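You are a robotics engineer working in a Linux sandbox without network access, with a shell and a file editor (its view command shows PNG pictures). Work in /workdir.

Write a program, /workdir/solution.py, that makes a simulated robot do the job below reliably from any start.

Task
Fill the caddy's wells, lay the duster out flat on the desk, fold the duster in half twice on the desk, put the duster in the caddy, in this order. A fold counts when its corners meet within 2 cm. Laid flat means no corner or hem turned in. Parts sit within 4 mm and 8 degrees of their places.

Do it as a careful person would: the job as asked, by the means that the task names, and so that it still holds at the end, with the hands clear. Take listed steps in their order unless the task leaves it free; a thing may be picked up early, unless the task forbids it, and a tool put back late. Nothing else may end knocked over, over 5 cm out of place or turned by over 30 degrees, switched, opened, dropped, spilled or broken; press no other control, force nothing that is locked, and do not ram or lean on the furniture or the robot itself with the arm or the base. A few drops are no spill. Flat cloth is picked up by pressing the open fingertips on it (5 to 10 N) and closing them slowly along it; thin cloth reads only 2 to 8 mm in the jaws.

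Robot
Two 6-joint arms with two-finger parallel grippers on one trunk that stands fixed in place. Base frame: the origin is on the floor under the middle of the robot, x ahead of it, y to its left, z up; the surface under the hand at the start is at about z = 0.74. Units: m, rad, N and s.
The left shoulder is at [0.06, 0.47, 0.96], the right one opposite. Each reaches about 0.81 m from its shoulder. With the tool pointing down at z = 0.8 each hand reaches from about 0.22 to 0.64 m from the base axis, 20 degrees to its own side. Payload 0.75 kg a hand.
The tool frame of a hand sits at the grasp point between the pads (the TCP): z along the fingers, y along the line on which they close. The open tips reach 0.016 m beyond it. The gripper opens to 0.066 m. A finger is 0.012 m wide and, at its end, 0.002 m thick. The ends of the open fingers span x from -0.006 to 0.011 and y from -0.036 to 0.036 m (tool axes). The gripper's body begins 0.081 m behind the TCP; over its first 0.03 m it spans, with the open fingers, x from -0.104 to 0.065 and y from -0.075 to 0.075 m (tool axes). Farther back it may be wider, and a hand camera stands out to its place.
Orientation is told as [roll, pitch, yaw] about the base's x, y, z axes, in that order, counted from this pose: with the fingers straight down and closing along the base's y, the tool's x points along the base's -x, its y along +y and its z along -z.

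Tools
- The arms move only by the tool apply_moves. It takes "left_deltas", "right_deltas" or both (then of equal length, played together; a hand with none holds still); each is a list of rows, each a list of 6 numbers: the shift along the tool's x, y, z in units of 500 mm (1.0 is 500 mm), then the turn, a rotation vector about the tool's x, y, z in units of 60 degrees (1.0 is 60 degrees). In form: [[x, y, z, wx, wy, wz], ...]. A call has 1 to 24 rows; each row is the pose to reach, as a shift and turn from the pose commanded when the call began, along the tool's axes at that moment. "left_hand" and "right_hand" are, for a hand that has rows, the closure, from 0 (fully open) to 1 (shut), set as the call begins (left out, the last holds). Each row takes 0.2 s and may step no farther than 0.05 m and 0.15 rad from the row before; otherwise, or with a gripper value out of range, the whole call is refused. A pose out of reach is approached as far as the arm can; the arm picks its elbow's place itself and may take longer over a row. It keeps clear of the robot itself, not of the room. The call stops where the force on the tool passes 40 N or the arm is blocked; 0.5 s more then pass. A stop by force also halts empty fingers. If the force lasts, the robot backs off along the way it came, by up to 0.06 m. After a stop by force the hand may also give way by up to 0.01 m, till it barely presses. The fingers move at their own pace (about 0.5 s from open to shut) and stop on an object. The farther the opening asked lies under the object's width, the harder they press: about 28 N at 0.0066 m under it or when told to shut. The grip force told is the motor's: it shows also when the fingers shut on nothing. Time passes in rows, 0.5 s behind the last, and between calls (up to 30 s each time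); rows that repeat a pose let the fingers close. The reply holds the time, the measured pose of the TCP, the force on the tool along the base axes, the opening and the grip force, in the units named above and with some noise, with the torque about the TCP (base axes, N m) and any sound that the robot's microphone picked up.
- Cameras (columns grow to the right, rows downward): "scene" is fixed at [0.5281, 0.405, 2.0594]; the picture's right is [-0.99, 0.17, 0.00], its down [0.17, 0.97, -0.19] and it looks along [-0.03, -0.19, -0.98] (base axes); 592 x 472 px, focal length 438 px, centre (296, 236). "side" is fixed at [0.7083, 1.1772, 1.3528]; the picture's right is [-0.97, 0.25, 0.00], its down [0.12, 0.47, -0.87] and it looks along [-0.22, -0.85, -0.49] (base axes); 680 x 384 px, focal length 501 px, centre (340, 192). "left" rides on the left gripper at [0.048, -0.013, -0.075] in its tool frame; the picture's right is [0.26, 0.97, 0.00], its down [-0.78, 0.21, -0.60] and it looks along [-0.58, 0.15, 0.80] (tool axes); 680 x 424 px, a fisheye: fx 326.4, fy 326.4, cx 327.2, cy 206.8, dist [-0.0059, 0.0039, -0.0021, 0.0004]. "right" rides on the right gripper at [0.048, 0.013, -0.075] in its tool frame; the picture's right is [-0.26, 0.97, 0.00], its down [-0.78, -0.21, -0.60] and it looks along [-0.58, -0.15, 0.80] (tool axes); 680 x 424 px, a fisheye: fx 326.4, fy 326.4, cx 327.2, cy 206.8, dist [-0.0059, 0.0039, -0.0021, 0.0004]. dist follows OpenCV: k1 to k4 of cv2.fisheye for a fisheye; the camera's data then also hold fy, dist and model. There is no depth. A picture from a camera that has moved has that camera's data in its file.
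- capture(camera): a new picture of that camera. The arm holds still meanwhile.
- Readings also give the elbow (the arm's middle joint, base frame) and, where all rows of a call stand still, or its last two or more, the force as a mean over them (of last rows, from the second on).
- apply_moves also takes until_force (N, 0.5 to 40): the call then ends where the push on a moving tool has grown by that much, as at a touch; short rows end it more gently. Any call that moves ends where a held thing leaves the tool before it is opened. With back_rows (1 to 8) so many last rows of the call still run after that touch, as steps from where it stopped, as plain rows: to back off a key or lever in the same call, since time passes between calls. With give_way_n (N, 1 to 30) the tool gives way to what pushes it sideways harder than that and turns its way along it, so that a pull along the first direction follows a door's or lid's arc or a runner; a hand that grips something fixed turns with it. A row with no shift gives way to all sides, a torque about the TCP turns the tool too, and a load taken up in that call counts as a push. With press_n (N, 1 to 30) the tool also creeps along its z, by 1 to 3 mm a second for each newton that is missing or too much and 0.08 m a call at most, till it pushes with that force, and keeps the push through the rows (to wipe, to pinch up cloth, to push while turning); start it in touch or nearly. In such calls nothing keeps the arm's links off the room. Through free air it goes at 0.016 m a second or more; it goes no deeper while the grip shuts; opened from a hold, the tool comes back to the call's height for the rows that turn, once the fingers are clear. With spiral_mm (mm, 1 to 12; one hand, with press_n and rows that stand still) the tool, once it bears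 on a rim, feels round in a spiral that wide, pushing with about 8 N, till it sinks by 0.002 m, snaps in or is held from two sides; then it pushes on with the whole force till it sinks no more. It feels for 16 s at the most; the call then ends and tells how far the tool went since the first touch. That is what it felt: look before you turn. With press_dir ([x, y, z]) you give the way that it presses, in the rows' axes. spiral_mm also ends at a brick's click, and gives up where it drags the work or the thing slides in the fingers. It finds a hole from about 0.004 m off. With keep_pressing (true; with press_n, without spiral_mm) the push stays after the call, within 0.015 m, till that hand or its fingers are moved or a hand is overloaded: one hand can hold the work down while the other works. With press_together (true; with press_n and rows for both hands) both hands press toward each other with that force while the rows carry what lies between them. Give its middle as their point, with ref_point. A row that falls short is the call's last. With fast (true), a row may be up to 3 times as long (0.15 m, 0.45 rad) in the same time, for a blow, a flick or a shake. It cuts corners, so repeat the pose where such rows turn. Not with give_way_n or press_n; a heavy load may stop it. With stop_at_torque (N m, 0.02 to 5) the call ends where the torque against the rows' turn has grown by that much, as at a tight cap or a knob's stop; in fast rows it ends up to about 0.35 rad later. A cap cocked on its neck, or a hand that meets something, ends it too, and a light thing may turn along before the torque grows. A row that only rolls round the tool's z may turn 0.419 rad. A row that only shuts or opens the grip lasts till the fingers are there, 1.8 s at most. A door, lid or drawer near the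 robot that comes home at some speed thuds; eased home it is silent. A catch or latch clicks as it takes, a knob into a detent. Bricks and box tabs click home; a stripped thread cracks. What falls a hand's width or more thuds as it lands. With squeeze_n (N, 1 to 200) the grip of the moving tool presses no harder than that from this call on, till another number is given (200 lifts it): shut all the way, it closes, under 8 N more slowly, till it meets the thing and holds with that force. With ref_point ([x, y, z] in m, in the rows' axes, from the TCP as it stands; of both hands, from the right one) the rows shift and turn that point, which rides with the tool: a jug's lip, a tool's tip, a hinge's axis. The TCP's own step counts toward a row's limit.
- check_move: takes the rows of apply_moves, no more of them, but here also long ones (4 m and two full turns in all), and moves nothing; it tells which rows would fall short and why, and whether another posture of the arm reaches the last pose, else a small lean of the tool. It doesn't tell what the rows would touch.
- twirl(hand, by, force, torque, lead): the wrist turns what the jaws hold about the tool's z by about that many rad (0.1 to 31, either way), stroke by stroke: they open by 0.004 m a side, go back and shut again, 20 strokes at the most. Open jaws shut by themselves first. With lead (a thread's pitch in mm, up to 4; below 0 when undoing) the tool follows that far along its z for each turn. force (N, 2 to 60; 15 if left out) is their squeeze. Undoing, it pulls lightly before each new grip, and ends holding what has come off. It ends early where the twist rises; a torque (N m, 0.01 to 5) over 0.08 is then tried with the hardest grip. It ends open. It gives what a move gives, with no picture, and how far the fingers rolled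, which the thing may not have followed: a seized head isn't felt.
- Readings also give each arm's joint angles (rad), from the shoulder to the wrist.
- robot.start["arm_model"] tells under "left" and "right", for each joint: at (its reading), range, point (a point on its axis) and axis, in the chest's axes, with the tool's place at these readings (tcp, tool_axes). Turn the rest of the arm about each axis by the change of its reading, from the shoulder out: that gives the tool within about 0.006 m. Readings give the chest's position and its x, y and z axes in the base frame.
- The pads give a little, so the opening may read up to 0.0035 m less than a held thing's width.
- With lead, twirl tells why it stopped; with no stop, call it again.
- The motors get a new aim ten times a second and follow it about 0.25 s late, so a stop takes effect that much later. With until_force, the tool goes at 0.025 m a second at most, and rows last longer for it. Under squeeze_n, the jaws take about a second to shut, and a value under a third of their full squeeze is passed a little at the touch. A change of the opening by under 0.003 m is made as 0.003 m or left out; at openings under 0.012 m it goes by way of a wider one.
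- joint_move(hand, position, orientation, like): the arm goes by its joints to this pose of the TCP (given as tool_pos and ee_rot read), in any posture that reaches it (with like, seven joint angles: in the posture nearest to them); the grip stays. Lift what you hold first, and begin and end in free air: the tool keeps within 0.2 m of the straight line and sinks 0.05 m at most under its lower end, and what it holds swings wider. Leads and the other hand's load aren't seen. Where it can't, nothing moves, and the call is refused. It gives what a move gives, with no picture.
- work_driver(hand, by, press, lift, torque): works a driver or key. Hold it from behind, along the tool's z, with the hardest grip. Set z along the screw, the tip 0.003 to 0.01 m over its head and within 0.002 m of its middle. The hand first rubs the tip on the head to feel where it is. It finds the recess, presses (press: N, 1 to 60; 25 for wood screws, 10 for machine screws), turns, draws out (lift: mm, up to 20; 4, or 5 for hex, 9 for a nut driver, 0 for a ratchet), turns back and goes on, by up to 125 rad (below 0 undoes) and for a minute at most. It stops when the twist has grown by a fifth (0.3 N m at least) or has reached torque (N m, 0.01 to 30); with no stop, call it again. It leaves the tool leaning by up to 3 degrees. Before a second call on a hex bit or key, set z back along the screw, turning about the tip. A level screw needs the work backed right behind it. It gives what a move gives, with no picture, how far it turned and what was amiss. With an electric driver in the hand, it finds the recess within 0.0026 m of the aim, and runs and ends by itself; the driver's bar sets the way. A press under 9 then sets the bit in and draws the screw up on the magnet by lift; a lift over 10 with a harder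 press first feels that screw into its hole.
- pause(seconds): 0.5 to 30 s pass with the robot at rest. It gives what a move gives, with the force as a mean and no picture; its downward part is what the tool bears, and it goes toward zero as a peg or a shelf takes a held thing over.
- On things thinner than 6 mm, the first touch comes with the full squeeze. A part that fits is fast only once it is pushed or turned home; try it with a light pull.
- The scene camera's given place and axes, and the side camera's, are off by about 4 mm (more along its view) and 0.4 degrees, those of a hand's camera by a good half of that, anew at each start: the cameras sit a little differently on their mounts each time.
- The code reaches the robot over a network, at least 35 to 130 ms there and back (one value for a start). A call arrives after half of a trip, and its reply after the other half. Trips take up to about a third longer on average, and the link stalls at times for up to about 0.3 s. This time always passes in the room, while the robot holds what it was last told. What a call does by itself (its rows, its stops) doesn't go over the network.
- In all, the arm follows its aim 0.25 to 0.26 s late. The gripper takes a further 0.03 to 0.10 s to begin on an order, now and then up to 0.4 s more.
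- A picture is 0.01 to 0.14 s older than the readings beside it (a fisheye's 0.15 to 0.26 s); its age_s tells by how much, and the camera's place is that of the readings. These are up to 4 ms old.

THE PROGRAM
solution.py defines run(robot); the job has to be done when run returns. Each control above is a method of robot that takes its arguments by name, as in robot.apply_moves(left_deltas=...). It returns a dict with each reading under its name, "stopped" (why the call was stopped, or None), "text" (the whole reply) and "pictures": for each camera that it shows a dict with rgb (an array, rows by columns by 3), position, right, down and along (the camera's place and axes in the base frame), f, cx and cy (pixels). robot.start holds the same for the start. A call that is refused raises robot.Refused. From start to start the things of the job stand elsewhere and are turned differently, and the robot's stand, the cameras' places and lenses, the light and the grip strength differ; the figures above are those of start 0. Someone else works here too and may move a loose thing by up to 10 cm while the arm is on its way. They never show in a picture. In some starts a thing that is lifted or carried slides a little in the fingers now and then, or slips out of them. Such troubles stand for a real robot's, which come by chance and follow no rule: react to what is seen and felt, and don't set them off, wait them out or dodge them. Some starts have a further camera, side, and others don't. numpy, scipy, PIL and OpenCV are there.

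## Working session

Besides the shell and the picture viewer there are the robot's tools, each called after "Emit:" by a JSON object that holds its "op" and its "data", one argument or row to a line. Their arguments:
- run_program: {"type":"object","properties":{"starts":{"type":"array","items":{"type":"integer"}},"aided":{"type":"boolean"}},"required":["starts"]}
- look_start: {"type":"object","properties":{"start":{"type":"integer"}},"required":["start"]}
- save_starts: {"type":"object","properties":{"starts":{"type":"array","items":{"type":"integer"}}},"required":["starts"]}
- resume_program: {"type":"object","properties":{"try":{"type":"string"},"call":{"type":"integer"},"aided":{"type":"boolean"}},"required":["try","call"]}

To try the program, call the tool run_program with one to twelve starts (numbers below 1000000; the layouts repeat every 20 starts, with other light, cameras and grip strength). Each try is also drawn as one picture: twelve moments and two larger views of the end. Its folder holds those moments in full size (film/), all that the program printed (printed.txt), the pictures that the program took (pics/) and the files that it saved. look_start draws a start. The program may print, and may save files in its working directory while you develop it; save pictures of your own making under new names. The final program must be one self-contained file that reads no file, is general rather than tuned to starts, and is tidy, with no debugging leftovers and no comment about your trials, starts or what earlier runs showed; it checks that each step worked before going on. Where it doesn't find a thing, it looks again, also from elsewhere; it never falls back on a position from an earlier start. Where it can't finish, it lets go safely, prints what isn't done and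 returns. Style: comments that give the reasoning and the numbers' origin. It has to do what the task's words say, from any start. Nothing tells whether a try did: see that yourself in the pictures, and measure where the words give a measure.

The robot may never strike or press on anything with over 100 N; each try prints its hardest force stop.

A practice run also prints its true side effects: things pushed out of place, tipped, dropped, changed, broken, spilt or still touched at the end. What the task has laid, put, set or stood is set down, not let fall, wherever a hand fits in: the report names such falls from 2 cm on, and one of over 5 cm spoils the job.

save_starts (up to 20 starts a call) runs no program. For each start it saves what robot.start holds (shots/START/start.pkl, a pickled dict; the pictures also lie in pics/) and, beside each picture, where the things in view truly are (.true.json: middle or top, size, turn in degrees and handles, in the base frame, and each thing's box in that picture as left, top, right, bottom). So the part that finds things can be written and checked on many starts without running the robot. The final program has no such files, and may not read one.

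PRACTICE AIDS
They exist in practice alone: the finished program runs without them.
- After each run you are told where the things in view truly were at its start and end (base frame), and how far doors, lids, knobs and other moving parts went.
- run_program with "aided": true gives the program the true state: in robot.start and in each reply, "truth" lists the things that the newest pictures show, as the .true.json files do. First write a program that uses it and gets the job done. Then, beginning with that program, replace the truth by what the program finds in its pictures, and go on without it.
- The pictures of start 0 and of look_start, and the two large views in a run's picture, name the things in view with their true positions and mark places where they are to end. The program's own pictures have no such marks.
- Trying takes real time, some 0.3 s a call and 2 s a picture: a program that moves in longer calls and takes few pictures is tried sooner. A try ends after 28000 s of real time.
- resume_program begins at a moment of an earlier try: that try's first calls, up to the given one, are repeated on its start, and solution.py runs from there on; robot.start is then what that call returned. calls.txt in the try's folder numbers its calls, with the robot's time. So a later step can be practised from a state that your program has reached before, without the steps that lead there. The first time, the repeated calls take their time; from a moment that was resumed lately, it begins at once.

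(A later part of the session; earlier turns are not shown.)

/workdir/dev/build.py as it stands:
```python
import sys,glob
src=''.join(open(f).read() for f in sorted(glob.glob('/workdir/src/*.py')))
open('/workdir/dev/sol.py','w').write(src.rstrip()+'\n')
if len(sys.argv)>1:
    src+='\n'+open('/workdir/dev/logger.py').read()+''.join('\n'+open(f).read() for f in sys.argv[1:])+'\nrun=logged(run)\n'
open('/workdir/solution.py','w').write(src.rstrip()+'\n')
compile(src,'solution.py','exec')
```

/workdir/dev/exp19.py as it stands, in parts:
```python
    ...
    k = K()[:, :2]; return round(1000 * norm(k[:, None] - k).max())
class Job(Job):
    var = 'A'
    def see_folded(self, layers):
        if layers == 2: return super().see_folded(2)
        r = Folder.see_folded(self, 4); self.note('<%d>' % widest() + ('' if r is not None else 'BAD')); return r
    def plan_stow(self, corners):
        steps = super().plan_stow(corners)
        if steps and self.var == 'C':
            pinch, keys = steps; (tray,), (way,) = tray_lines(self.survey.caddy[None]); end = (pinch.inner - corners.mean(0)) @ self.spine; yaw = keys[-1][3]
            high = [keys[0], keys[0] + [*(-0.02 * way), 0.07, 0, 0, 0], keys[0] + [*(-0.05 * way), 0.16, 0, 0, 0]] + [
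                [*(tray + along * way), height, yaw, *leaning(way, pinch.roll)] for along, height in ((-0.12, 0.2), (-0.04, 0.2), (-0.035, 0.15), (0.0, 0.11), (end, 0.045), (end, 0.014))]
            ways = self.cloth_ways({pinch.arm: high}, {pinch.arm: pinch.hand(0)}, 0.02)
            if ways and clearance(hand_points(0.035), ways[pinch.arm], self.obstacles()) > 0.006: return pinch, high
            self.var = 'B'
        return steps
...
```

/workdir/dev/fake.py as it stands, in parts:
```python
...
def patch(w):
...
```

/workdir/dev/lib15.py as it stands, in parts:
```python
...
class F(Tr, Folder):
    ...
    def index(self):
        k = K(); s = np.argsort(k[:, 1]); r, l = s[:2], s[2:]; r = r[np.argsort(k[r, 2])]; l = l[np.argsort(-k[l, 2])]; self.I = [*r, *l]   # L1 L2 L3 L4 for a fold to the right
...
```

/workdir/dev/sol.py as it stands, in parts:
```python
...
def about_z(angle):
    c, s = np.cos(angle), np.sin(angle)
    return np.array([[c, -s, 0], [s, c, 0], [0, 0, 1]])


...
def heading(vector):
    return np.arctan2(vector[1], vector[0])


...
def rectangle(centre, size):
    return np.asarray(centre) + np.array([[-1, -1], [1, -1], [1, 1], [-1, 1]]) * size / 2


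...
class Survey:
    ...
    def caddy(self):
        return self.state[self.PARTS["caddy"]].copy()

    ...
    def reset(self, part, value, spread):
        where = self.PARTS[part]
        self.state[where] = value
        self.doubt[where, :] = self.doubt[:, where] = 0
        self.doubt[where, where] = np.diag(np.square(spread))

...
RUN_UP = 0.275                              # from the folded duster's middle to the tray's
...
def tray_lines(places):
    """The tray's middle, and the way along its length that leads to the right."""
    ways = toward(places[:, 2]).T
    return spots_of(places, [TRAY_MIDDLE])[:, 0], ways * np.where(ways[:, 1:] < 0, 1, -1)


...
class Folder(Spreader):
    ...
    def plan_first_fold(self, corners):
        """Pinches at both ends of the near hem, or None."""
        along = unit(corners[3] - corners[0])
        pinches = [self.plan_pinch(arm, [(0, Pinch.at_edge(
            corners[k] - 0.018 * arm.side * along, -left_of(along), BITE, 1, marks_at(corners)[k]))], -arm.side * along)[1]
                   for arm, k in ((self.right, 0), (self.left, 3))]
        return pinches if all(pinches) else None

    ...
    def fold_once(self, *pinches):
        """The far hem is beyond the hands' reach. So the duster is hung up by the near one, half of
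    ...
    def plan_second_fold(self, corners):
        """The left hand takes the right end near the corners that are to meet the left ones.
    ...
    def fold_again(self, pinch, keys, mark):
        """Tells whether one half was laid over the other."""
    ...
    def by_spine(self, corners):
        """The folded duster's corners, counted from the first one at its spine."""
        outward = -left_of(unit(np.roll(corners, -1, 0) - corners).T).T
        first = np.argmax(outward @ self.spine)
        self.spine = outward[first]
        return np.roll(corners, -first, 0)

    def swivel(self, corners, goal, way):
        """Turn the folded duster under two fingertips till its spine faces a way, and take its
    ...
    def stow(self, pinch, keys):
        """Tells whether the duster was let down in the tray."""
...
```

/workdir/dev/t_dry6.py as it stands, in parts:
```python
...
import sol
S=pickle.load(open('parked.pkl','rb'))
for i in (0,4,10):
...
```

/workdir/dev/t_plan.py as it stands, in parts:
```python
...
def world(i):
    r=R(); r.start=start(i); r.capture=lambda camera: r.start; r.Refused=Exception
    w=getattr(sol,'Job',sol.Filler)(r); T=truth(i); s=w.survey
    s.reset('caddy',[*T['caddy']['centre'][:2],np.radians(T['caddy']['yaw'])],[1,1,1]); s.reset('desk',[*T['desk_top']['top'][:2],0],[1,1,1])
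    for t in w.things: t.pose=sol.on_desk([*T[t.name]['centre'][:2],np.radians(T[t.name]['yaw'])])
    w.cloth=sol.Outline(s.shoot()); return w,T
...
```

```bash
cd /workdir; python3 dev/build.py; cd dev; cat fake.py; cat > t_dry5.py <<'EOF'
from t_plan import *; from fake import patch; import pickle,sys
from sol import *
import sol
S=pickle.load(open('parked.pkl','rb'))
src=open('exp19.py').read(); ns=dict(vars(sol)); ns['Job']=sol.Job
exec(src[src.index('class Job'):src.index('def run')],ns)
for i in range(0,20,int(sys.argv[1]) if sys.argv[1:] else 1):
    w,T=world(i); patch(w); w.__class__=ns['Job']; w.survey.reset('caddy',S[i][1],[1,1,1]); y=w.flat_y; x=w.near_x+.005; X=w.near_x+.035
    for t in w.things: t.in_well=True
    out=[i]; p=w.plan_first_fold(rectangle((x+.156,y),np.array([.313,.313]))); out.append(p and w.fold_once(*p))
    p=w.plan_second_fold(rectangle((X+.078,.23),np.array([.155,.32]))); out.append(p and w.fold_again(*p))
    (tray,),(way,)=tray_lines(w.survey.caddy[None]); goal=tray-RUN_UP*way
    for w.var,sp in (('A',(0,-1.)),('C',(0,1.)),('D',(-1.,0))):
        sol.SPINE_BITE=.045 if w.var=='A' else .035
        w.spine=np.array(sp); c=rectangle((X+.078,.31),np.array([.157,.157]))
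        out.append(w.swivel(w.by_spine(c),goal,way))
        c=goal+rectangle((0,0),np.array([.157,.157]))@about_z(heading(way))[:2,:2].T; w.spine=way
        p=w.plan_stow(w.by_spine(c)); out.append(p and (w.var,w.stow(*p)))
    print(*out)
EOF
python3 t_dry5.py 2
```

```text
# a kinematic stand-in robot, to catch exceptions and unreachable poses without the simulator
from replay import *
from scipy.spatial.transform import Rotation
def patch(w):
    b=w.body
    def play(commands,openings=None,**k):
        for a,rows in commands.items():
            a.aim_joints=rows[-1]; a.aim=a.forward(rows[-1]); a.joints=getattr(a,'goal_joints',rows[-1]); a.read=a.forward(a.joints); a.force=np.array([0,0,11.])
            if openings and a in openings: a.width=max(openings[a],.003)
    def swing(a,t): play({a:a.commands([t])})
    b.play=play; b.swing=swing; w.look_closely=lambda *a,**k: np.zeros(2); w.give_up=lambda a: print('GIVEUP')
0 True True True ('A', True) True ('C', True) True ('D', True)
2 True True True ('A', True) True ('C', True) True ('D', True)
4 True True True ('A', True) True ('C', True) True ('D', True)
6 True True True ('A', True) True ('C', True) True ('D', True)
8 True True True ('A', True) True ('C', True) True ('D', True)
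10 True True True ('A', True) True ('C', True) True ('D', True)
12 True True True ('A', True) True ('C', True) True ('D', True)
14 True True True ('A', True) True ('C', True) True ('D', True)
16 True True True ('A', True) True ('C', True) True ('D', True)
18 True True True ('A', True) True ('C', True) True ('D', True)
```

```bash
cd /workdir; python3 dev/build.py dev/whole.py dev/exp19.py; cp -r src dev/src_032
```

```text
(no output)
```

Emit:
{"op": "run_program", "data": {
  "starts": [340,341,342,343,344,345,346,347,348,349,350,351],
  "aided": true
}}

```text
start 340: the program ran to its end; ended at 1411 s after 965 calls; force stops 0; side effects: none; picture: runs/032_start340/film.png
truly, at the start (base frame, m): caddy middle [0.658, -0.248, 0.76], turned 158.0 degrees; polish bottle middle [0.415, -0.307, 0.797], turned 150.0 degrees; pot brush middle [0.317, -0.331, 0.776], turned -156.0 degrees; pumice block middle [0.409, -0.189, 0.775], turned -67.0 degrees; dry sponge middle [0.377, -0.412, 0.782], turned -104.0 degrees; duster middle [0.425, 0.207, 0.762], its own corners [[0.549, 0.235, 0.761], [0.466, 0.282, 0.743], [0.351, 0.147, 0.744], [0.496, 0.093, 0.743]], 28% lying open; desk top [0.599, 0.09, 0.74], turned 90.0 degrees; caddy top [0.671, -0.217, 0.745], turned 158.0 degrees
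truly, at the end (base frame, m): caddy middle [0.656, -0.253, 0.76], turned 158.0 degrees; polish bottle middle [0.706, -0.384, 0.802], turned 145.0 degrees; pot brush middle [0.644, -0.359, 0.781], turned -33.0 degrees; pumice block middle [0.583, -0.333, 0.78], turned -21.0 degrees; dry sponge middle [0.528, -0.311, 0.787], turned -22.0 degrees; duster middle [0.662, -0.225, 0.757], its own corners [[0.711, -0.325, 0.761], [0.7, -0.325, 0.755], [0.707, -0.314, 0.748], [0.718, -0.311, 0.768]], 27% lying open; desk top [0.599, 0.09, 0.74], turned 90.0 degrees; caddy top [0.669, -0.221, 0.745], turned 158.0 degrees
226   258s FILL [caddy(0,-20,-20) s (1,0,1)] pum0/6 pot0/0 NOT@113 (303,139,-17) tilt 97 dry0/4 pol8/5 pot>desk68/1 pot0/5
329   409s FLAT [caddy(-160,-60,-9) s (-4,-1,0)] |0.28 drag 4 |0.47 far 3/2 O |0.97 near 4/4 I |0.97 near 3/4 O |1.00 a0.994
358   447s F1 ok (13,8) (-3,12) (152,315,153,322) 6/7 c(1,0) c(4,-3)
387   491s F2 ok slide(9,102) (12,8) (-3,12) 7 max 16 (-5,3) (7,-6) (-1,-4) (-1,7) (159,155,155,162) VAR 0 P387
424   550s -- <16> swivel <18> slide(-23,-116) <19> 9 STOW True True (10,5) top 45 SV D True <25> P424
608   866s FLAT TOSS MISS@439 26 |0.27 TOSS 6 |0.29 drag 5 |0.29 drag 2 |0.33 TOSS 2 |0.37 drag 5 |0.41 drag 5 |0.36 TOSS 4 |0.47 near 6/5 O |0.64 near 3/4 I |0.97 near 3/4 O |1.00 a1.004
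639   906s F1 ok (10,7) (-4,12) (154,317,153,321) 2/6 c(2,0) c(4,-4)
669   950s F2 ok slide(16,102) (9,7) (-4,11) 4 max 14 (-3,3) (7,-5) (-2,-3) (-1,6) (158,155,153,160) VAR 0 P669
705  1014s -- <14> swivel <14> slide(-24,-120) <14> 10 STOW True True (2,9) top 48 SV C True <13>
841  1242s FLAT TOSS 4 |0.29 drag 3 |0.29 drag 4 |0.29 TOSS 7 |0.55 drag 4 |0.67 far 4/4 O |0.99a0.985 near 3/3 I |0.92 near 3/4 O |1.00 a0.996
867  1277s F1 ok (8,8) (-7,12) (154,317,155,321) 2/3 c(2,1) c(4,-4)
896  1320s F2 ok slide(9,100) (9,8) (-7,12) 8 max 15 (-2,1) (7,-6) (-5,-2) (0,7) (157,151,158,161) VAR 0 P896
935  1382s -- <15> swivel <19> slide(-18,-114) <20> 10 STOW True True (5,6) top 39 SV D True <22> P935
965  1411s END (-2,-5,0) max 23 (1,-5) (-11,0) (-2,6) (12,-1) [caddy(156,77,30) s (1,4,0)]

start 341: the program ran to its end; ended at 1242 s after 885 calls; force stops 0; side effects: none; picture: runs/032_start341/film.png
truly, at the start (base frame, m): caddy middle [0.543, -0.214, 0.76], turned -20.0 degrees; polish bottle middle [0.307, -0.236, 0.797], turned -46.0 degrees; pot brush middle [0.32, -0.346, 0.776], turned -39.0 degrees; pumice block middle [0.33, -0.063, 0.775], turned -124.0 degrees; dry sponge middle [0.422, 0.044, 0.782], turned 104.0 degrees; duster middle [0.443, 0.437, 0.763], its own corners [[0.571, 0.451, 0.761], [0.499, 0.503, 0.743], [0.386, 0.389, 0.743], [0.489, 0.311, 0.743]], 28% lying open; desk top [0.599, 0.19, 0.74], turned 90.0 degrees; caddy top [0.532, -0.246, 0.745], turned -20.0 degrees
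truly, at the end (base frame, m): caddy middle [0.546, -0.215, 0.76], turned -20.0 degrees; polish bottle middle [0.491, -0.085, 0.802], turned 24.0 degrees; pot brush middle [0.556, -0.109, 0.781], turned -36.0 degrees; pumice block middle [0.619, -0.132, 0.78], turned 159.0 degrees; dry sponge middle [0.675, -0.153, 0.787], turned 160.0 degrees; duster middle [0.527, -0.242, 0.758], its own corners [[0.433, -0.286, 0.755], [0.433, -0.293, 0.748], [0.444, -0.303, 0.767], [0.432, -0.297, 0.759]], 27% lying open; desk top [0.599, 0.19, 0.74], turned 90.0 degrees; caddy top [0.535, -0.247, 0.745], turned -20.0 degrees
225   241s FILL [caddy(20,-99,-59) s s (2,0,0)] pum17/7 pot17/7 NOT@157 (0,-1,0) tilt 0 dry17/5 pol17/6
306   370s FLAT |0.28 drag 3 |0.52 far 5/4 O |0.87 drag 4 slide(18,-186) |1.00a1.002 near 3/3 I |1.00 a1.001
334   406s F1 ok (9,14) (-20,23) (152,315,155,324) 3/7 c(-1,0) c(-8,5)
363   448s F2 ok slide(8,119) (9,14) (-21,22) 7 max 19 (-5,2) (4,-11) (-7,2) (8,8) (157,153,155,159) VAR 0 P363
397   506s -- <19> swivel <18> slide(12,-107) <18> 8 STOW True True (-24,4) top 50 SV B True <188>
550   748s FLAT TOSS 4 |0.21 drag 3 |0.29 drag 5 |0.29 drag 3 |0.29 TOSS 4 |0.30 drag 3 |0.32 drag 4 |0.38 far 6/3 O |0.93 near 5/4 O slide(28,9) |1.00 a1.011
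578   785s F1 ok (9,5) (-3,9) (156,317,153,322) 6/5 c(0,-2) c(-5,-3)
607   826s F2 ok slide(12,94) (10,6) (-3,8) 4 max 18 (-1,2) (9,-2) (-3,-9) (-5,9) (162,150,164,166) VAR 0 P607
642   885s -- <18> swivel <16> slide(17,-113) <17> 7 STOW True True (-24,-1) top 71 SV B True <197>
766  1086s FLAT TOSS blind@648 MISS@648 42 |0.30 TOSS 4 |0.23 drag 3 |0.34 drag 5 |0.38 near 6/5 O |0.52 near 3/3 I |0.83 near 5/3 O slide(31,-4) |1.00 a1.009
794  1124s F1 ok (12,12) (-5,13) (152,315,154,323) 6/7 c(0,0) c(-6,1)
823  1166s F2 ok slide(14,107) (11,12) (-5,12) 7 max 17 (-3,2) (8,-8) (-5,-3) (0,8) (160,153,158,161) VAR 0 P823
854  1214s -- <17> slide(53,-341) <20> 11 STOW True True (-9,3) top 48 SV A True <21> P854
885  1242s END (3,-1,0) max 20 (-2,-2) (-2,-9) (-4,2) (8,9) [caddy(-17,99,60) s (-4,1,0)]

start 342: the program ran to its end; ended at 499 s after 414 calls; force stops 0; side effects: none; picture: runs/032_start342/film.png
truly, at the start (base frame, m): caddy middle [0.636, -0.173, 0.76], turned -146.0 degrees; polish bottle middle [0.338, -0.124, 0.797], turned -72.0 degrees; pot brush middle [0.334, -0.386, 0.776], turned -114.0 degrees; pumice block middle [0.325, -0.216, 0.775], turned -35.0 degrees; dry sponge middle [0.313, -0.001, 0.782], turned -68.0 degrees; duster middle [0.444, 0.367, 0.763], its own corners [[0.552, 0.294, 0.757], [0.535, 0.406, 0.743], [0.363, 0.374, 0.743], [0.398, 0.24, 0.747]], 28% lying open; desk top [0.549, 0.14, 0.74], turned 90.0 degrees; caddy top [0.617, -0.145, 0.745], turned -146.0 degrees
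truly, at the end (base frame, m): caddy middle [0.488, 0.053, 0.76], turned 35.0 degrees; polish bottle middle [0.351, 0.084, 0.802], turned 48.0 degrees; pot brush middle [0.406, 0.123, 0.781], turned 6.0 degrees; pumice block middle [0.462, 0.162, 0.78], turned 35.0 degrees; dry sponge middle [0.511, 0.194, 0.787], turned 35.0 degrees; duster middle [0.446, 0.048, 0.773], its own corners [[0.472, -0.112, 0.749], [0.472, -0.103, 0.76], [0.563, 0.155, 0.782], [0.555, 0.163, 0.765]], 33% lying open; desk top [0.549, 0.14, 0.74], turned 90.0 degrees; caddy top [0.507, 0.025, 0.745], turned 35.0 degrees
195   210s FILL [caddy(-99,-159,70) s (0,2,-1)] pum8/4 pot8/4 dry8/5 pol8/6
271   331s FLAT |0.28 drag 3 |0.52 far 6/3 O |0.96 slide(44,0) |0.98a0.985 far 3/3 O slide(35,13) |1.00 a1.017
300   369s F1 ok (13,7) (-2,6) (154,316,156,323) 7/6 c(-1,0) c(-4,-1)
329   409s F2 ok slide(13,90) (14,8) (-3,6) 7 max 20 (-3,2) (10,-3) (-1,-8) (-6,9) (162,147,165,165) VAR 0 P329
363   466s -- <20> swivel <22> slide(-6,-117) <22> 4 STOW True False (-41,0) top 53 SV D False <171>
382   494s FLAT TOSS 9
382   494s EXC Trouble("the caddy isn't to be seen") []
386   494s EXC Trouble("the caddy isn't to be seen") []
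390   494s EXC Trouble("the caddy isn't to be seen") []
394   494s EXC Trouble("the caddy isn't to be seen") []
398   494s EXC Trouble("the caddy isn't to be seen") []
406   494s EXC Trouble("the caddy isn't to be seen") []
414   494s EXC Trouble("the caddy isn't to be seen") []

start 343: the program ran to its end; ended at 1377 s after 928 calls; force stops 4, the hardest at 53 N; side effects: none; picture: runs/032_start343/film.png
truly, at the start (base frame, m): caddy middle [0.499, -0.297, 0.76], turned -2.0 degrees; polish bottle middle [0.506, -0.085, 0.797], turned 162.0 degrees; pot brush middle [0.298, -0.265, 0.776], turned -85.0 degrees; pumice block middle [0.548, -0.001, 0.775], turned 108.0 degrees; dry sponge middle [0.386, 0.106, 0.782], turned -27.0 degrees; duster middle [0.467, 0.413, 0.761], its own corners [[0.599, 0.421, 0.759], [0.525, 0.482, 0.743], [0.416, 0.371, 0.743], [0.514, 0.29, 0.746]], 28% lying open; desk top [0.599, 0.19, 0.74], turned 90.0 degrees; caddy top [0.498, -0.331, 0.745], turned -2.0 degrees
truly, at the end (base frame, m): caddy middle [0.5, -0.298, 0.76], turned -3.0 degrees; polish bottle middle [0.409, -0.19, 0.802], turned -146.0 degrees; pot brush middle [0.478, -0.192, 0.781], turned -72.0 degrees; pumice block middle [0.546, -0.198, 0.78], turned 177.0 degrees; dry sponge middle [0.605, -0.201, 0.787], turned -3.0 degrees; duster middle [0.474, -0.342, 0.761], its own corners [[0.552, -0.269, 0.757], [0.382, -0.287, 0.769], [0.579, -0.291, 0.749], [0.571, -0.273, 0.749]], 28% lying open; desk top [0.599, 0.19, 0.74], turned 90.0 degrees; caddy top [0.499, -0.332, 0.745], turned -3.0 degrees
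271   342s FILL pot0/3 pol8/4 pum>desk34/1 pum0/7 dry>desk0/1 dry17/17 NOT@240 (-276,224,-5) tilt 0 dry17/3
  [call 333 stopped: in row 2 (right hand): the force on the tool passed its limit ]
382   511s FLAT [caddy(0,-20,-90) s (0,0,0)] |0.28 drag 8 |0.57 far 6/3 O |0.88 drag 4 |1.00a0.980 slide(110,0) |1.00a0.978 drag 3 slide(17,-29) |1.00 a0.984
  [call 390 stopped: in row 4 (left hand): the force on the tool passed its limit a]
  [call 391 stopped: in row 7 (left hand): the force on the tool passed its limit a]
  [call 392 stopped: in row 11 (left hand): the force on the tool passed its limit ]
398   534s -- MISS@399 26/26
425   576s FLAT |1.00a0.984 near 4/4 I |1.00 a0.986
453   614s F1 ok (8,11) (-9,13) (153,316,150,321) 3/10 c(-2,4) c(-2,2)
482   658s F2 ok slide(15,107) (8,11) (-9,13) 9 max 16 (-5,3) (5,-8) (-3,-1) (3,6) (155,155,149,153) VAR 0 P482
520   723s -- <16> swivel <16> slide(10,-100) <17> 10 STOW True True (-6,-2) top 43 SV D True <19> P520
600   864s FLAT TOSS 8 |0.32 near 3/12 O |0.54 near 3/3 I |0.90 near 3/3 O |1.00 a0.987
629   904s F1 ok (11,8) (-3,11) (152,317,151,322) 7/6 c(-4,2) c(-1,2)
658   947s F2 ok slide(17,94) (11,8) (-4,12) 8 max 16 (-4,1) (8,-7) (-3,1) (-1,6) (156,146,154,156) VAR 0 P658
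696  1011s -- <16> swivel <21> slide(16,-101) <22> 12 STOW True True (-8,-2) top 40 SV D True <17> P696
794  1183s FLAT TOSS MISS@711 26 |0.26 TOSS 9 |0.36 near 6/6 O |0.53 near 4/5 O |1.00a0.982 slide(38,0) |1.00 a0.992
823  1224s F1 ok (11,11) (-6,14) (148,315,153,322) 6/7 c(-3,3) c(0,3)
853  1273s F2 ok slide(13,99) (11,10) (-6,14) 9 max 21 (-2,1) (9,-9) (-6,-2) (-1,9) (158,158,146,155) VAR 0 P853
891  1339s -- <21> swivel <23> slide(14,-105) <24> 8 STOW True True (-23,-8) top 70 SV B True <197> P891
928  1376s END (1,-1,0) max 197 (-134,38) (59,-2) (47,-18) (28,-18) [caddy(2,19,89) s (-2,0,0)]

start 344: the program ran to its end; ended at 1081 s after 741 calls; force stops 0; side effects: none; picture: runs/032_start344/film.png
truly, at the start (base frame, m): caddy middle [0.577, -0.357, 0.76], turned 35.0 degrees; polish bottle middle [0.339, -0.032, 0.797], turned -63.0 degrees; pot brush middle [0.287, -0.382, 0.776], turned 130.0 degrees; pumice block middle [0.275, -0.234, 0.775], turned 178.0 degrees; dry sponge middle [0.333, -0.173, 0.782], turned 18.0 degrees; duster middle [0.31, 0.287, 0.762], its own corners [[0.435, 0.266, 0.76], [0.379, 0.338, 0.745], [0.239, 0.25, 0.744], [0.328, 0.152, 0.743]], 28% lying open; desk top [0.499, 0.09, 0.74], turned 90.0 degrees; caddy top [0.596, -0.385, 0.745], turned 35.0 degrees
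truly, at the end (base frame, m): caddy middle [0.576, -0.36, 0.76], turned 34.0 degrees; polish bottle middle [0.44, -0.328, 0.802], turned -71.0 degrees; pot brush middle [0.496, -0.289, 0.781], turned 142.0 degrees; pumice block middle [0.552, -0.252, 0.78], turned -146.0 degrees; dry sponge middle [0.6, -0.218, 0.787], turned 35.0 degrees; duster middle [0.597, -0.379, 0.76], its own corners [[0.582, -0.486, 0.758], [0.7, -0.435, 0.766], [0.544, -0.468, 0.748], [0.57, -0.487, 0.748]], 31% lying open; desk top [0.499, 0.09, 0.74], turned 90.0 degrees; caddy top [0.595, -0.388, 0.745], turned 34.0 degrees
176   201s FILL pum0/6 pot0/4 dry8/5 pol0/1 NOT@144 (68,293,-5) tilt 0 pol8/4
290   365s FLAT [caddy(-59,0,70) s (-1,-1,0)] |0.28 drag 3 |0.51 far 3/3 O |0.92 near 4/4 I |0.88 near 3/4 O |1.00a1.005 slide(42,0) |1.00 a1.021
317   402s F1 ok (11,8) (-2,17) (150,318,154,321) 3/2 c(3,-2) c(1,3)
346   442s F2 ok slide(14,99) (10,8) (-2,17) 4 max 17 (-3,1) (6,-6) (-1,-4) (-2,9) (162,151,149,163) VAR 0 P346
381   508s -- <17> swivel <14> slide(47,-241) <14> 8 STOW True True (-9,14) top 56 SV C False <105>
619   908s FLAT TOSS 8 |0.24 drag 3 |0.25 drag 3 |0.25 TOSS 8 |0.38 drag 5 |0.41 drag 3 |0.53 drag 5 |0.54 far 8/10 O |0.55 TOSS 6 |0.43 drag MISS@527 26 |0.44 drag 5 |0.47 TOSS 5 |0.42 drag 2 |0.47 near 8/5 O |0.86 near 3/3 I slide(16,1) |1.00 a1.016
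646   945s F1 ok (3,4) (-7,10) (154,318,155,321) 4/3 c(4,-3) c(0,1)
675   986s F2 ok slide(24,99) (3,4) (-6,10) 4 max 12 (0,4) (3,-1) (-3,-7) (0,4) (161,154,157,163) VAR 0 P675
710  1053s -- <12> swivel <14> slide(45,-244) <14> 6 STOW True True (7,7) top 44 SV C False <159>
741  1081s END (-1,-3,0) max 159 (107,-2) (-52,-18) (-33,8) (-21,11) [caddy(57,-1,-69) s (0,2,0)]

start 345: the program ran to its end; ended at 1194 s after 809 calls; force stops 0; side effects: none; picture: runs/032_start345/film.png
truly, at the start (base frame, m): caddy middle [0.555, -0.155, 0.76], turned -30.0 degrees; polish bottle middle [0.334, -0.279, 0.797], turned -120.0 degrees; pot brush middle [0.303, -0.385, 0.776], turned 178.0 degrees; pumice block middle [0.307, -0.193, 0.775], turned 146.0 degrees; dry sponge middle [0.317, -0.042, 0.782], turned -48.0 degrees; duster middle [0.468, 0.329, 0.763], its own corners [[0.596, 0.333, 0.762], [0.526, 0.395, 0.743], [0.396, 0.288, 0.744], [0.515, 0.205, 0.743]], 28% lying open; desk top [0.549, 0.14, 0.74], turned 90.0 degrees; caddy top [0.538, -0.184, 0.745], turned -30.0 degrees
truly, at the end (base frame, m): caddy middle [0.559, -0.155, 0.76], turned -30.0 degrees; polish bottle middle [0.529, -0.019, 0.802], turned -130.0 degrees; pot brush middle [0.589, -0.053, 0.781], turned 162.0 degrees; pumice block middle [0.647, -0.086, 0.78], turned 150.0 degrees; dry sponge middle [0.698, -0.117, 0.787], turned -31.0 degrees; duster middle [0.532, -0.188, 0.758], its own corners [[0.426, -0.212, 0.754], [0.424, -0.209, 0.763], [0.437, -0.216, 0.769], [0.431, -0.22, 0.748]], 27% lying open; desk top [0.549, 0.14, 0.74], turned 90.0 degrees; caddy top [0.542, -0.185, 0.745], turned -30.0 degrees
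176   206s FILL [caddy(0,-180,-49) s (0,-5,0)] pum8/4 dry17/4 pol17/4 pot25/4
230   293s FLAT |0.28 drag 4 |0.53 far 3/3 O |0.98a0.977 slide(36,0) |1.00 a1.002
260   333s F1 ok (8,13) (-3,17) (154,316,150,323) 3/6 c(-1,6) c(0,7)
291   377s F2 ok slide(7,107) (8,13) (-3,16) 6 max 16 (-4,7) (4,-7) (1,0) (0,1) (159,149,154,155) VAR 0 P291
324   431s -- <16> slide(47,-349) <17> 12 STOW True True (-5,-4) top 44 SV A True <21> P324
421   592s FLAT TOSS 4 |0.37 drag 5 |0.43 drag 6 |0.57 near 4/2 I |0.94 near 4/3 O |1.00 a0.998
452   632s F1 ok (10,9) (1,11) (154,317,154,322) 7/6 c(-3,3) c(2,2)
482   676s F2 ok slide(10,96) (10,9) (1,11) 7 max 23 (0,0) (9,-9) (-4,0) (-5,9) (160,152,164,158) VAR 0 P482
516   740s -- <23> swivel <23> slide(18,-111) <23> 8 STOW True True (4,-10) top 53 SV C False <76>
689  1031s FLAT TOSS 8 |0.25 drag 8 |0.28 drag 4 |0.28 TOSS 8 |0.24 drag MISS@588 26 |0.25 drag 10 |0.33 drag 6 |0.50 near 3/7 O |0.68 near 3/6 O |0.88 near 4/5 O slide(28,-6) |1.00 a1.008
719  1071s F1 ok (4,7) (-10,11) (151,315,153,320) 2/3 c(-2,5) c(0,1)
748  1114s F2 ok slide(18,98) (4,8) (-10,11) 5 max 14 (-5,6) (-2,-2) (-1,-6) (8,1) (154,153,151,151) VAR 0 P748
780  1166s -- <14> slide(43,-348) <13> 12 STOW True True (-7,-7) top 39 SV A True <15> P780
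809  1194s END (4,0,0) max 15 (1,6) (-3,-2) (-5,-6) (7,2) [caddy(1,173,49) s (-3,0,0)]

start 346: the program ran to its end; ended at 621 s after 474 calls; force stops 20, the hardest at 57 N; side effects: none; picture: runs/032_start346/film.png
truly, at the start (base frame, m): caddy middle [0.623, -0.329, 0.76], turned -35.0 degrees; polish bottle middle [0.379, -0.306, 0.797], turned -153.0 degrees; pot brush middle [0.301, -0.269, 0.776], turned 94.0 degrees; pumice block middle [0.356, -0.467, 0.775], turned 30.0 degrees; dry sponge middle [0.331, -0.196, 0.782], turned -90.0 degrees; duster middle [0.492, 0.225, 0.76], its own corners [[0.621, 0.19, 0.761], [0.573, 0.285, 0.743], [0.414, 0.207, 0.743], [0.491, 0.087, 0.746]], 29% lying open; desk top [0.599, -0.01, 0.74], turned 90.0 degrees; caddy top [0.603, -0.357, 0.745], turned -35.0 degrees
truly, at the end (base frame, m): caddy middle [0.622, -0.338, 0.76], turned -37.0 degrees; polish bottle middle [0.608, -0.197, 0.802], turned -153.0 degrees; pot brush middle [0.663, -0.24, 0.781], turned 112.0 degrees; pumice block middle [0.716, -0.28, 0.78], turned 143.0 degrees; dry sponge middle [0.765, -0.315, 0.787], turned -37.0 degrees; duster middle [0.475, 0.135, 0.743], its own corners [[0.678, 0.047, 0.75], [0.562, 0.336, 0.743], [0.272, 0.221, 0.747], [0.39, -0.069, 0.754]], 100% lying open; desk top [0.599, -0.01, 0.74], turned 90.0 degrees; caddy top [0.602, -0.365, 0.745], turned -37.0 degrees
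216   255s FILL [caddy(-60,-100,-29) s (1,-9,-2)] pum8/5 pot8/5 dry17/5 pol0/12
296   390s FLAT |0.29 drag 2 |0.64 far 3/3 O |0.96 drag 4 |1.00a1.000 slide(102,0) |1.00a1.020 drag 3 slide(20,-35) |1.00 a1.014
  [call 304 stopped: in row 4 (left hand): the force on the tool passed its limit a]
  [call 305 stopped: in row 6 (left hand): the force on the tool passed its limit a]
  [call 306 stopped: in row 10 (left hand): the force on the tool passed its limit ]
312   413s -- MISS@313 26/26
318   420s FLAT |1.00 a1.014
  [call 326 stopped: in row 4 (left hand): the force on the tool passed its limit a]
  [call 327 stopped: in row 6 (left hand): the force on the tool passed its limit a]
  [call 328 stopped: in row 10 (right hand): the force on the tool passed its limit]
  [call 331 stopped: in row 1 (right hand): the force on the tool passed its limit ]
  [call 333 stopped: in row 1 (right hand): the force on the tool passed its limit ]
335   444s -- MISS@336 30/26
341   450s FLAT |1.00 a1.015
  [call 349 stopped: in row 4 (left hand): the force on the tool passed its limit a]
  [call 350 stopped: in row 7 (left hand): the force on the tool passed its limit a]
  [call 351 stopped: in row 11 (left hand): the force on the tool passed its limit ]
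356   474s -- MISS@357 26/26
362   480s FLAT |1.00 a1.015
  [call 370 stopped: in row 4 (left hand): the force on the tool passed its limit a]
  [call 371 stopped: in row 6 (left hand): the force on the tool passed its limit a]
  [call 372 stopped: in row 11 (left hand): the force on the tool passed its limit ]
377   503s -- MISS@378 26/26
383   509s FLAT |1.00 a1.015
  [call 391 stopped: in row 4 (left hand): the force on the tool passed its limit a]
  [call 392 stopped: in row 6 (left hand): the force on the tool passed its limit a]
  [call 393 stopped: in row 11 (left hand): the force on the tool passed its limit ]
398   532s -- MISS@399 26/26
404   538s FLAT |1.00 a1.015
  [call 412 stopped: in row 4 (left hand): the force on the tool passed its limit a]
  [call 413 stopped: in row 6 (left hand): the force on the tool passed its limit a]
  [call 414 stopped: in row 11 (left hand): the force on the tool passed its limit ]
420   562s -- MISS@421 26/26
474   620s END (-1,-9,-2) max 442 (87,-202) (-204,-87) (-86,203) (202,87) [caddy(59,90,27) s s (-1,8,2)]

start 347: the program ran to its end; ended at 1558 s after 1106 calls; force stops 0; side effects: none; picture: runs/032_start347/film.png
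truly, at the start (base frame, m): caddy middle [0.7, -0.236, 0.76], turned -171.0 degrees; polish bottle middle [0.352, -0.349, 0.797], turned 154.0 degrees; pot brush middle [0.491, -0.209, 0.776], turned -137.0 degrees; pumice block middle [0.343, -0.041, 0.775], turned -57.0 degrees; dry sponge middle [0.355, -0.125, 0.782], turned -11.0 degrees; duster middle [0.419, 0.338, 0.762], its own corners [[0.54, 0.277, 0.744], [0.508, 0.386, 0.743], [0.37, 0.342, 0.743], [0.405, 0.212, 0.745]], 31% lying open; desk top [0.599, 0.09, 0.74], turned 90.0 degrees; caddy top [0.695, -0.202, 0.745], turned -171.0 degrees
truly, at the end (base frame, m): caddy middle [0.504, -0.347, 0.76], turned 128.0 degrees; polish bottle middle [0.482, -0.486, 0.802], turned 139.0 degrees; pot brush middle [0.439, -0.432, 0.781], turned -150.0 degrees; pumice block middle [0.397, -0.38, 0.78], turned 129.0 degrees; dry sponge middle [0.364, -0.334, 0.787], turned -52.0 degrees; duster middle [0.517, -0.306, 0.762], its own corners [[0.626, -0.334, 0.763], [0.457, -0.223, 0.804], [0.622, -0.358, 0.748], [0.635, -0.348, 0.752]], 29% lying open; desk top [0.599, 0.09, 0.74], turned 90.0 degrees; caddy top [0.53, -0.326, 0.745], turned 128.0 degrees
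177   193s FILL [caddy(-40,-80,-49) s (1,-2,1)] pum0/4 pot0/3 dry0/6 pol8/3
246   283s FLAT [caddy(-160,-39,-9) s (-3,-3,0)] |0.31 drag 2 |0.74 far 3/8 O slide(35,-3) |0.99 a1.010
275   320s F1 ok (12,7) (-2,11) (152,316,155,320) 8/3 c(3,-3) c(13,-5)
303   359s F2 ok slide(1,77) (12,7) (-2,11) 8 max 14 (-6,3) (6,-4) (0,-4) (-1,5) (160,150,154,163) VAR 0 P303
336   414s -- <14> swivel <14> slide(-19,-124) <15> 12 STOW True True (1,11) top 45 SV B True <13>
450   593s FLAT TOSS 4 GIVEUP@349 [0.0] |0.28 drag 10 |0.33 drag 6 |0.43 near 7/3 O |0.65 near 3/4 I |0.93 near 4/4 O slide(27,-1) |1.00 a1.017
479   630s F1 ok (13,10) (-5,16) (155,316,155,324) 3/7 c(6,0) c(9,-2)
507   669s F2 ok slide(17,103) (13,10) (-5,16) 8 max 22 (-3,2) (11,-7) (-3,-3) (-5,8) (160,154,161,161) VAR 0 P507
542   730s -- <22> swivel <22> slide(-19,-128) <21> 10 STOW True False (-12,-2) top 49 SV C False <131>
910  1301s FLAT TOSS 6 |0.23 drag MISS@570 26 |0.24 drag 4 |0.25 TOSS 7 GIVEUP@596 [0.0] |0.25 drag 6 |0.35 drag 3 |0.34 drag 5 |0.34 TOSS 10 |0.38 drag 3 |0.40 drag 5 |0.40 TOSS 4 |0.29 drag 5 |0.31 drag 3 |0.34 near 4/5 O |0.51 drag 3 |0.54 drag 13 |0.53 TOSS 4 GIVEUP@778 [0.0] |0.53 drag 3 |0.55 drag 3 |0.55 TOSS 4 |0.44 drag 7 |0.45 near 4/3 I |0.89 drag 3 slide(45,-174) |1.00a1.001 near 4/4 O slide(28,-2) |1.00 a1.020
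940  1339s F1 ok (10,6) (-4,12) (153,316,155,322) 3/8 c(7,-1) c(10,-3)
969  1380s F2 ok slide(17,99) (10,6) (-4,12) 6 max 16 (-1,2) (9,-4) (-7,-5) (-2,7) (160,151,163,162) VAR 0 P969
1004  1437s -- <16> swivel <16> slide(-12,-128) <16> 10 STOW True True (24,-1) top 64 SV B True <218>
1055  1497s END (-195,-110,-60) max 218 (-25,-156) (-4,56) (13,58) (16,42) [caddy(196,112,60) s s s s s s s (196,112,60)]
1055  1497s EXC Trouble("the caddy doesn't follow the hand") []
1106  1558s END (-195,-110,-60) max 218 (-25,-156) (-4,56) (13,58) (16,42) [caddy(196,112,60) s s s s s s s (196,112,60)]
1106  1558s EXC Trouble("the caddy doesn't follow the hand") []

start 348: the program ran to its end; ended at 1192 s after 873 calls; force stops 0; side effects: none; picture: runs/032_start348/film.png
truly, at the start (base frame, m): caddy middle [0.628, -0.114, 0.76], turned -116.0 degrees; polish bottle middle [0.386, -0.049, 0.797], turned -27.0 degrees; pot brush middle [0.375, -0.268, 0.776], turned 142.0 degrees; pumice block middle [0.296, -0.44, 0.775], turned 1.0 degrees; dry sponge middle [0.396, 0.055, 0.782], turned -177.0 degrees; duster middle [0.442, 0.238, 0.763], its own corners [[0.567, 0.236, 0.756], [0.503, 0.311, 0.744], [0.328, 0.196, 0.744], [0.485, 0.112, 0.743]], 29% lying open; desk top [0.599, 0.09, 0.74], turned 90.0 degrees; caddy top [0.598, -0.099, 0.745], turned -116.0 degrees
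truly, at the end (base frame, m): caddy middle [0.63, -0.121, 0.76], turned -117.0 degrees; polish bottle middle [0.765, -0.083, 0.802], turned 27.0 degrees; pot brush middle [0.734, -0.144, 0.781], turned -129.0 degrees; pumice block middle [0.703, -0.203, 0.78], turned 63.0 degrees; dry sponge middle [0.677, -0.255, 0.787], turned -118.0 degrees; duster middle [0.6, -0.107, 0.757], its own corners [[0.69, -0.06, 0.772], [0.703, -0.069, 0.759], [0.699, -0.068, 0.753], [0.693, -0.061, 0.748]], 27% lying open; desk top [0.599, 0.09, 0.74], turned 90.0 degrees; caddy top [0.6, -0.105, 0.745], turned -117.0 degrees
287   312s FILL [caddy(-20,-60,-99) s (-1,-1,0)] pum0/7 pot0/4 dry17/20 NOT@219 (204,-168,-5) tilt 0 dry17/6 pol8/5
360   410s FLAT [caddy(-120,-160,-20) s (0,0,0)] |0.29 drag 3 |0.53 far 3/2 O slide(29,-1) |1.00 a1.001
389   449s F1 ok (8,12) (-6,12) (156,316,149,324) 4/2 c(3,1) c(6,-3)
417   490s F2 ok slide(-1,74) (8,12) (-8,12) 7 max 16 (-6,6) (1,-5) (1,-8) (3,6) (157,150,154,161) VAR 0 P417
456   554s -- <16> swivel <17> slide(-30,-130) <17> 9 STOW True True (-3,-1) top 41 SV D True <20> P456
543   700s FLAT TOSS 9 |0.23 drag 2 |0.26 drag 4 |0.32 far 4/5 O |0.89 near 4/4 I |1.00 a1.004
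570   737s F1 ok (13,10) (-10,16) (152,313,154,330) 4/2 c(2,0) c(4,-1)
599   779s F2 ok slide(4,65) (13,11) (-11,16) 5 max 18 (-7,9) (5,-4) (1,-6) (1,0) (156,154,154,161) VAR 0 P599
637   838s -- <18> swivel <17> slide(-28,-115) <18> 11 STOW True True (2,2) top 41 SV A True <14> P637
732  1005s FLAT TOSS 8 |0.31 drag 3 |0.54 drag 6 |0.58 near 3/3 I |0.89 near 3/3 O |0.99 a1.005
762  1043s F1 ok (8,4) (-3,12) (151,317,154,314) 5/2 c(5,1) c(4,0)
790  1085s F2 ok slide(5,96) (8,5) (-3,12) 5 max 13 (-5,3) (3,-3) (-1,-6) (3,6) (157,150,152,163) VAR 0 P790
830  1151s -- <13> swivel <14> slide(-30,-124) <13> 11 STOW True True (1,0) top 47 SV D True <16> P830
873  1191s END (2,-6,0) max 16 (-1,-5) (0,4) (3,7) (-3,-7) [caddy(134,217,118) s (-3,7,1)]

start 349: the program ran to its end; ended at 1061 s after 740 calls; force stops 0; side effects: none; picture: runs/032_start349/film.png
truly, at the start (base frame, m): caddy middle [0.653, -0.268, 0.76], turned 165.0 degrees; polish bottle middle [0.432, -0.348, 0.797], turned 115.0 degrees; pot brush middle [0.434, -0.488, 0.776], turned 166.0 degrees; pumice block middle [0.383, -0.275, 0.775], turned 69.0 degrees; dry sponge middle [0.385, -0.127, 0.782], turned 84.0 degrees; duster middle [0.479, 0.211, 0.762], its own corners [[0.598, 0.245, 0.757], [0.526, 0.29, 0.743], [0.4, 0.142, 0.744], [0.565, 0.116, 0.743]], 29% lying open; desk top [0.649, 0.04, 0.74], turned 90.0 degrees; caddy top [0.662, -0.236, 0.745], turned 165.0 degrees
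truly, at the end (base frame, m): caddy middle [0.651, -0.272, 0.76], turned 165.0 degrees; polish bottle middle [0.717, -0.396, 0.802], turned 120.0 degrees; pot brush middle [0.651, -0.378, 0.781], turned -148.0 degrees; pumice block middle [0.587, -0.361, 0.78], turned 165.0 degrees; dry sponge middle [0.53, -0.348, 0.787], turned 165.0 degrees; duster middle [0.637, -0.24, 0.762], its own corners [[0.733, -0.208, 0.768], [0.555, -0.171, 0.749], [0.736, -0.192, 0.748], [0.745, -0.189, 0.751]], 28% lying open; desk top [0.649, 0.04, 0.74], turned 90.0 degrees; caddy top [0.659, -0.239, 0.745], turned 165.0 degrees
248   284s FILL [caddy(0,0,-29) s s (2,-1,0)] pum0/4 pot0/4 dry0/4 pol8/12 NOT@205 (192,109,-5) tilt 0 pol8/7
383   491s FLAT [caddy(-140,-80,-9) s (-1,0,0)] |0.29 drag 3 |0.47 near 4/7 O slide(10,-24) |1.00a1.018 near 5/3 I slide(19,5) |1.00a1.007 near 5/4 O slide(40,-9) |1.00 a1.017
411   530s F1 ok (12,7) (-1,11) (155,318,154,322) 4/2 c(3,-2) c(-1,2)
442   575s F2 ok slide(15,88) (12,8) (-2,11) 4 max 20 (-3,1) (8,-5) (-1,-7) (-4,11) (159,152,162,164) VAR 0 P442
477   635s -- <20> swivel <20> slide(-8,-130) <21> 8 STOW True True (2,17) top 45 SV B True <30>
618   890s FLAT TOSS 8 |0.25 drag 5 |0.27 drag 4 |0.33 drag 3 |0.35 drag 5 |0.36 TOSS 7 |0.37 drag 3 |0.37 far 3/4 O |0.66 near 3/3 I |1.00 a1.015
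647   929s F1 ok (-4,5) (-18,14) (153,317,153,323) 3/3 c(5,0) c(-2,8)
676   973s F2 ok slide(28,116) (-4,6) (-19,14) 5 max 21 (-1,4) (-4,-2) (-7,-7) (11,4) (155,156,147,158) VAR 0 P676
712  1034s -- <21> swivel <20> slide(-3,-130) <21> 7 STOW True True (20,5) top 50 SV B True <196>
740  1060s END (-2,-4,0) max 191 (-101,-95) (35,27) (44,30) (23,38) [caddy(140,77,40) s (2,2,0)]

start 350: the program ran to its end; ended at 1222 s after 851 calls; force stops 1, the hardest at 40 N; side effects: none; picture: runs/032_start350/film.png
truly, at the start (base frame, m): caddy middle [0.685, -0.235, 0.76], turned 29.0 degrees; polish bottle middle [0.318, -0.151, 0.797], turned -74.0 degrees; pot brush middle [0.325, -0.366, 0.776], turned 106.0 degrees; pumice block middle [0.411, -0.056, 0.775], turned 177.0 degrees; dry sponge middle [0.372, -0.283, 0.782], turned 176.0 degrees; duster middle [0.414, 0.287, 0.763], its own corners [[0.535, 0.32, 0.763], [0.455, 0.366, 0.743], [0.34, 0.235, 0.744], [0.484, 0.172, 0.743]], 27% lying open; desk top [0.599, 0.09, 0.74], turned 90.0 degrees; caddy top [0.701, -0.265, 0.745], turned 29.0 degrees
truly, at the end (base frame, m): caddy middle [0.688, -0.238, 0.76], turned 28.0 degrees; polish bottle middle [0.555, -0.192, 0.802], turned -150.0 degrees; pot brush middle [0.616, -0.159, 0.781], turned 50.0 degrees; pumice block middle [0.674, -0.129, 0.78], turned 29.0 degrees; dry sponge middle [0.725, -0.1, 0.787], turned 28.0 degrees; duster middle [0.707, -0.259, 0.758], its own corners [[0.669, -0.354, 0.752], [0.684, -0.367, 0.755], [0.693, -0.363, 0.763], [0.686, -0.35, 0.748]], 27% lying open; desk top [0.599, 0.09, 0.74], turned 90.0 degrees; caddy top [0.704, -0.268, 0.745], turned 28.0 degrees
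182   201s FILL [caddy(-40,-19,49) s (-1,0,0)] pum0/4 pot0/3 dry8/7 pol0/5
  [call 236 stopped: in row 2 (right hand): the force on the tool passed its limit ]
249   290s FLAT [caddy(-140,-39,20) s (0,0,0)] |0.27 drag 4 |0.53 far 3/3 O |0.98a0.978 slide(40,0) |1.00 a1.009
275   325s F1 ok (11,6) (4,8) (155,317,154,319) 5/6 c(0,2) c(-1,0)
303   365s F2 ok slide(18,104) (11,5) (4,8) 4 max 23 (-2,-1) (8,-4) (3,-6) (-9,11) (159,154,163,161) VAR 0 P303
338   428s -- <23> swivel <21> slide(24,-100) <22> 8 STOW True True (-6,7) top 54 SV C True <67>
476   664s FLAT TOSS 11 |0.27 drag 3 |0.27 drag 6 |0.30 TOSS 6 |0.41 drag 3 |0.41 near 5/4 O |0.75 near 4/4 I |0.92 near 4/5 O slide(24,2) |1.00 a1.018
504   701s F1 ok (8,7) (-2,10) (155,315,153,320) 2/4 c(1,1) c(0,0)
533   741s F2 ok slide(18,110) (8,7) (-3,9) 4 max 17 (-6,2) (3,-5) (2,-7) (1,10) (160,154,155,159) VAR 0 P533
568   806s -- <17> swivel <14> slide(20,-99) <15> 9 STOW True True (-10,-2) top 54 SV C True <44>
728  1058s FLAT TOSS 4 |0.24 drag 3 |0.38 drag 6 |0.45 far MISS@627 26/29 O |0.45 drag 3 |0.45 TOSS 8 |0.33 drag 4 |0.38 drag 3 |0.50 far 4/6 O |0.69 near 3/3 I |0.98 a1.004
756  1094s F1 ok (9,9) (-6,14) (155,317,152,325) 2/3 c(0,0) c(0,-1)
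785  1134s F2 ok slide(15,101) (10,9) (-5,14) 7 max 16 (0,2) (9,-5) (-6,-3) (-3,6) (162,152,163,159) VAR 0 P785
820  1194s -- <16> swivel <15> slide(24,-101) <16> 8 STOW True True (7,7) top 40 SV B True <26>
851  1222s END (2,-3,0) max 26 (5,-8) (-13,-7) (-1,9) (9,6) [caddy(177,59,-69) s (-4,1,0)]

start 351: the program ran to its end; ended at 1313 s after 882 calls; force stops 0; side effects: none; picture: runs/032_start351/film.png
truly, at the start (base frame, m): caddy middle [0.577, -0.308, 0.76], turned 28.0 degrees; polish bottle middle [0.288, -0.269, 0.797], turned 147.0 degrees; pot brush middle [0.414, -0.58, 0.776], turned -7.0 degrees; pumice block middle [0.355, -0.372, 0.775], turned -104.0 degrees; dry sponge middle [0.304, -0.118, 0.782], turned 93.0 degrees; duster middle [0.437, 0.124, 0.766], its own corners [[0.548, 0.073, 0.743], [0.5, 0.184, 0.743], [0.372, 0.111, 0.743], [0.437, -0.011, 0.751]], 23% lying open; desk top [0.549, -0.06, 0.74], turned 90.0 degrees; caddy top [0.593, -0.339, 0.745], turned 28.0 degrees
truly, at the end (base frame, m): caddy middle [0.577, -0.312, 0.76], turned 28.0 degrees; polish bottle middle [0.445, -0.264, 0.802], turned 148.0 degrees; pot brush middle [0.504, -0.233, 0.781], turned 34.0 degrees; pumice block middle [0.564, -0.201, 0.78], turned 27.0 degrees; dry sponge middle [0.615, -0.175, 0.787], turned 27.0 degrees; duster middle [0.578, -0.354, 0.761], its own corners [[0.617, -0.253, 0.748], [0.62, -0.241, 0.756], [0.608, -0.25, 0.765], [0.468, -0.354, 0.749]], 29% lying open; desk top [0.549, -0.06, 0.74], turned 90.0 degrees; caddy top [0.592, -0.342, 0.745], turned 28.0 degrees
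150   174s FILL pum0/4 pot0/5 dry17/5 pol0/3
218   261s FLAT [caddy(-20,-60,-80) s (1,-1,0)] |0.23 drag 3 |0.74 drag 4 |0.98a0.983 slide(126,0) |1.00 a1.019
247   301s F1 ok (7,6) (-4,13) (155,317,154,321) 3/2 c(4,3) c(8,1)
276   342s F2 ok slide(18,96) (7,5) (-4,13) 5 max 14 (-3,3) (3,-4) (-4,-6) (4,6) (161,153,156,163) VAR 0 P276
317   410s -- <14> swivel <14> slide(-45,-284) <13> 11 STOW True True (-1,-3) top 40 SV D True <20> P317
475   673s FLAT TOSS 6 GIVEUP@332 [0.0] |0.27 TOSS 3 |0.22 drag 5 |0.22 drag 2 |0.33 far 3/3 O |0.47 near 2/4 I |0.82 drag 3 slide(32,-187) |0.99a1.003 far 2/4 O slide(80,-39) |1.00 a1.012
504   713s F1 ok (0,1) (-4,9) (151,318,154,314) 4/4 c(-1,-1) c(9,0)
533   754s F2 ok slide(-5,80) (-1,0) (-3,10) 5 max 16 (2,0) (0,-2) (-3,-6) (1,9) (159,156,153,166) VAR 0 P533
568   820s -- <16> swivel <16> slide(-41,-290) <16> 6 STOW True True (-5,-9) top 51 SV C False <132>
756  1140s FLAT TOSS 7 GIVEUP@580 [0.0] |0.29 TOSS 9 |0.21 drag 2 |0.22 drag 4 |0.23 TOSS 7 |0.37 drag 5 |0.37 drag 2 |0.38 TOSS 8 |0.41 far 6/5 O |0.56 near 4/3 I |0.91 near 4/3 O slide(27,-6) |1.00 a1.025
786  1180s F1 ok (10,9) (-5,10) (156,318,154,325) 2/6 c(6,2) c(6,2)
814  1220s F2 ok slide(19,106) (10,9) (-5,10) 4 max 17 (-7,6) (2,-3) (-1,-10) (6,7) (160,153,153,165) VAR 0 P814
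848  1281s -- <17> swivel <19> slide(-35,-295) <19> 7 STOW True True (-19,-2) top 56 SV B True <188>
882  1313s END (0,-4,0) max 189 (-136,-9) (44,8) (54,1) (39,0) [caddy(20,57,79) s (0,1,0)]
```

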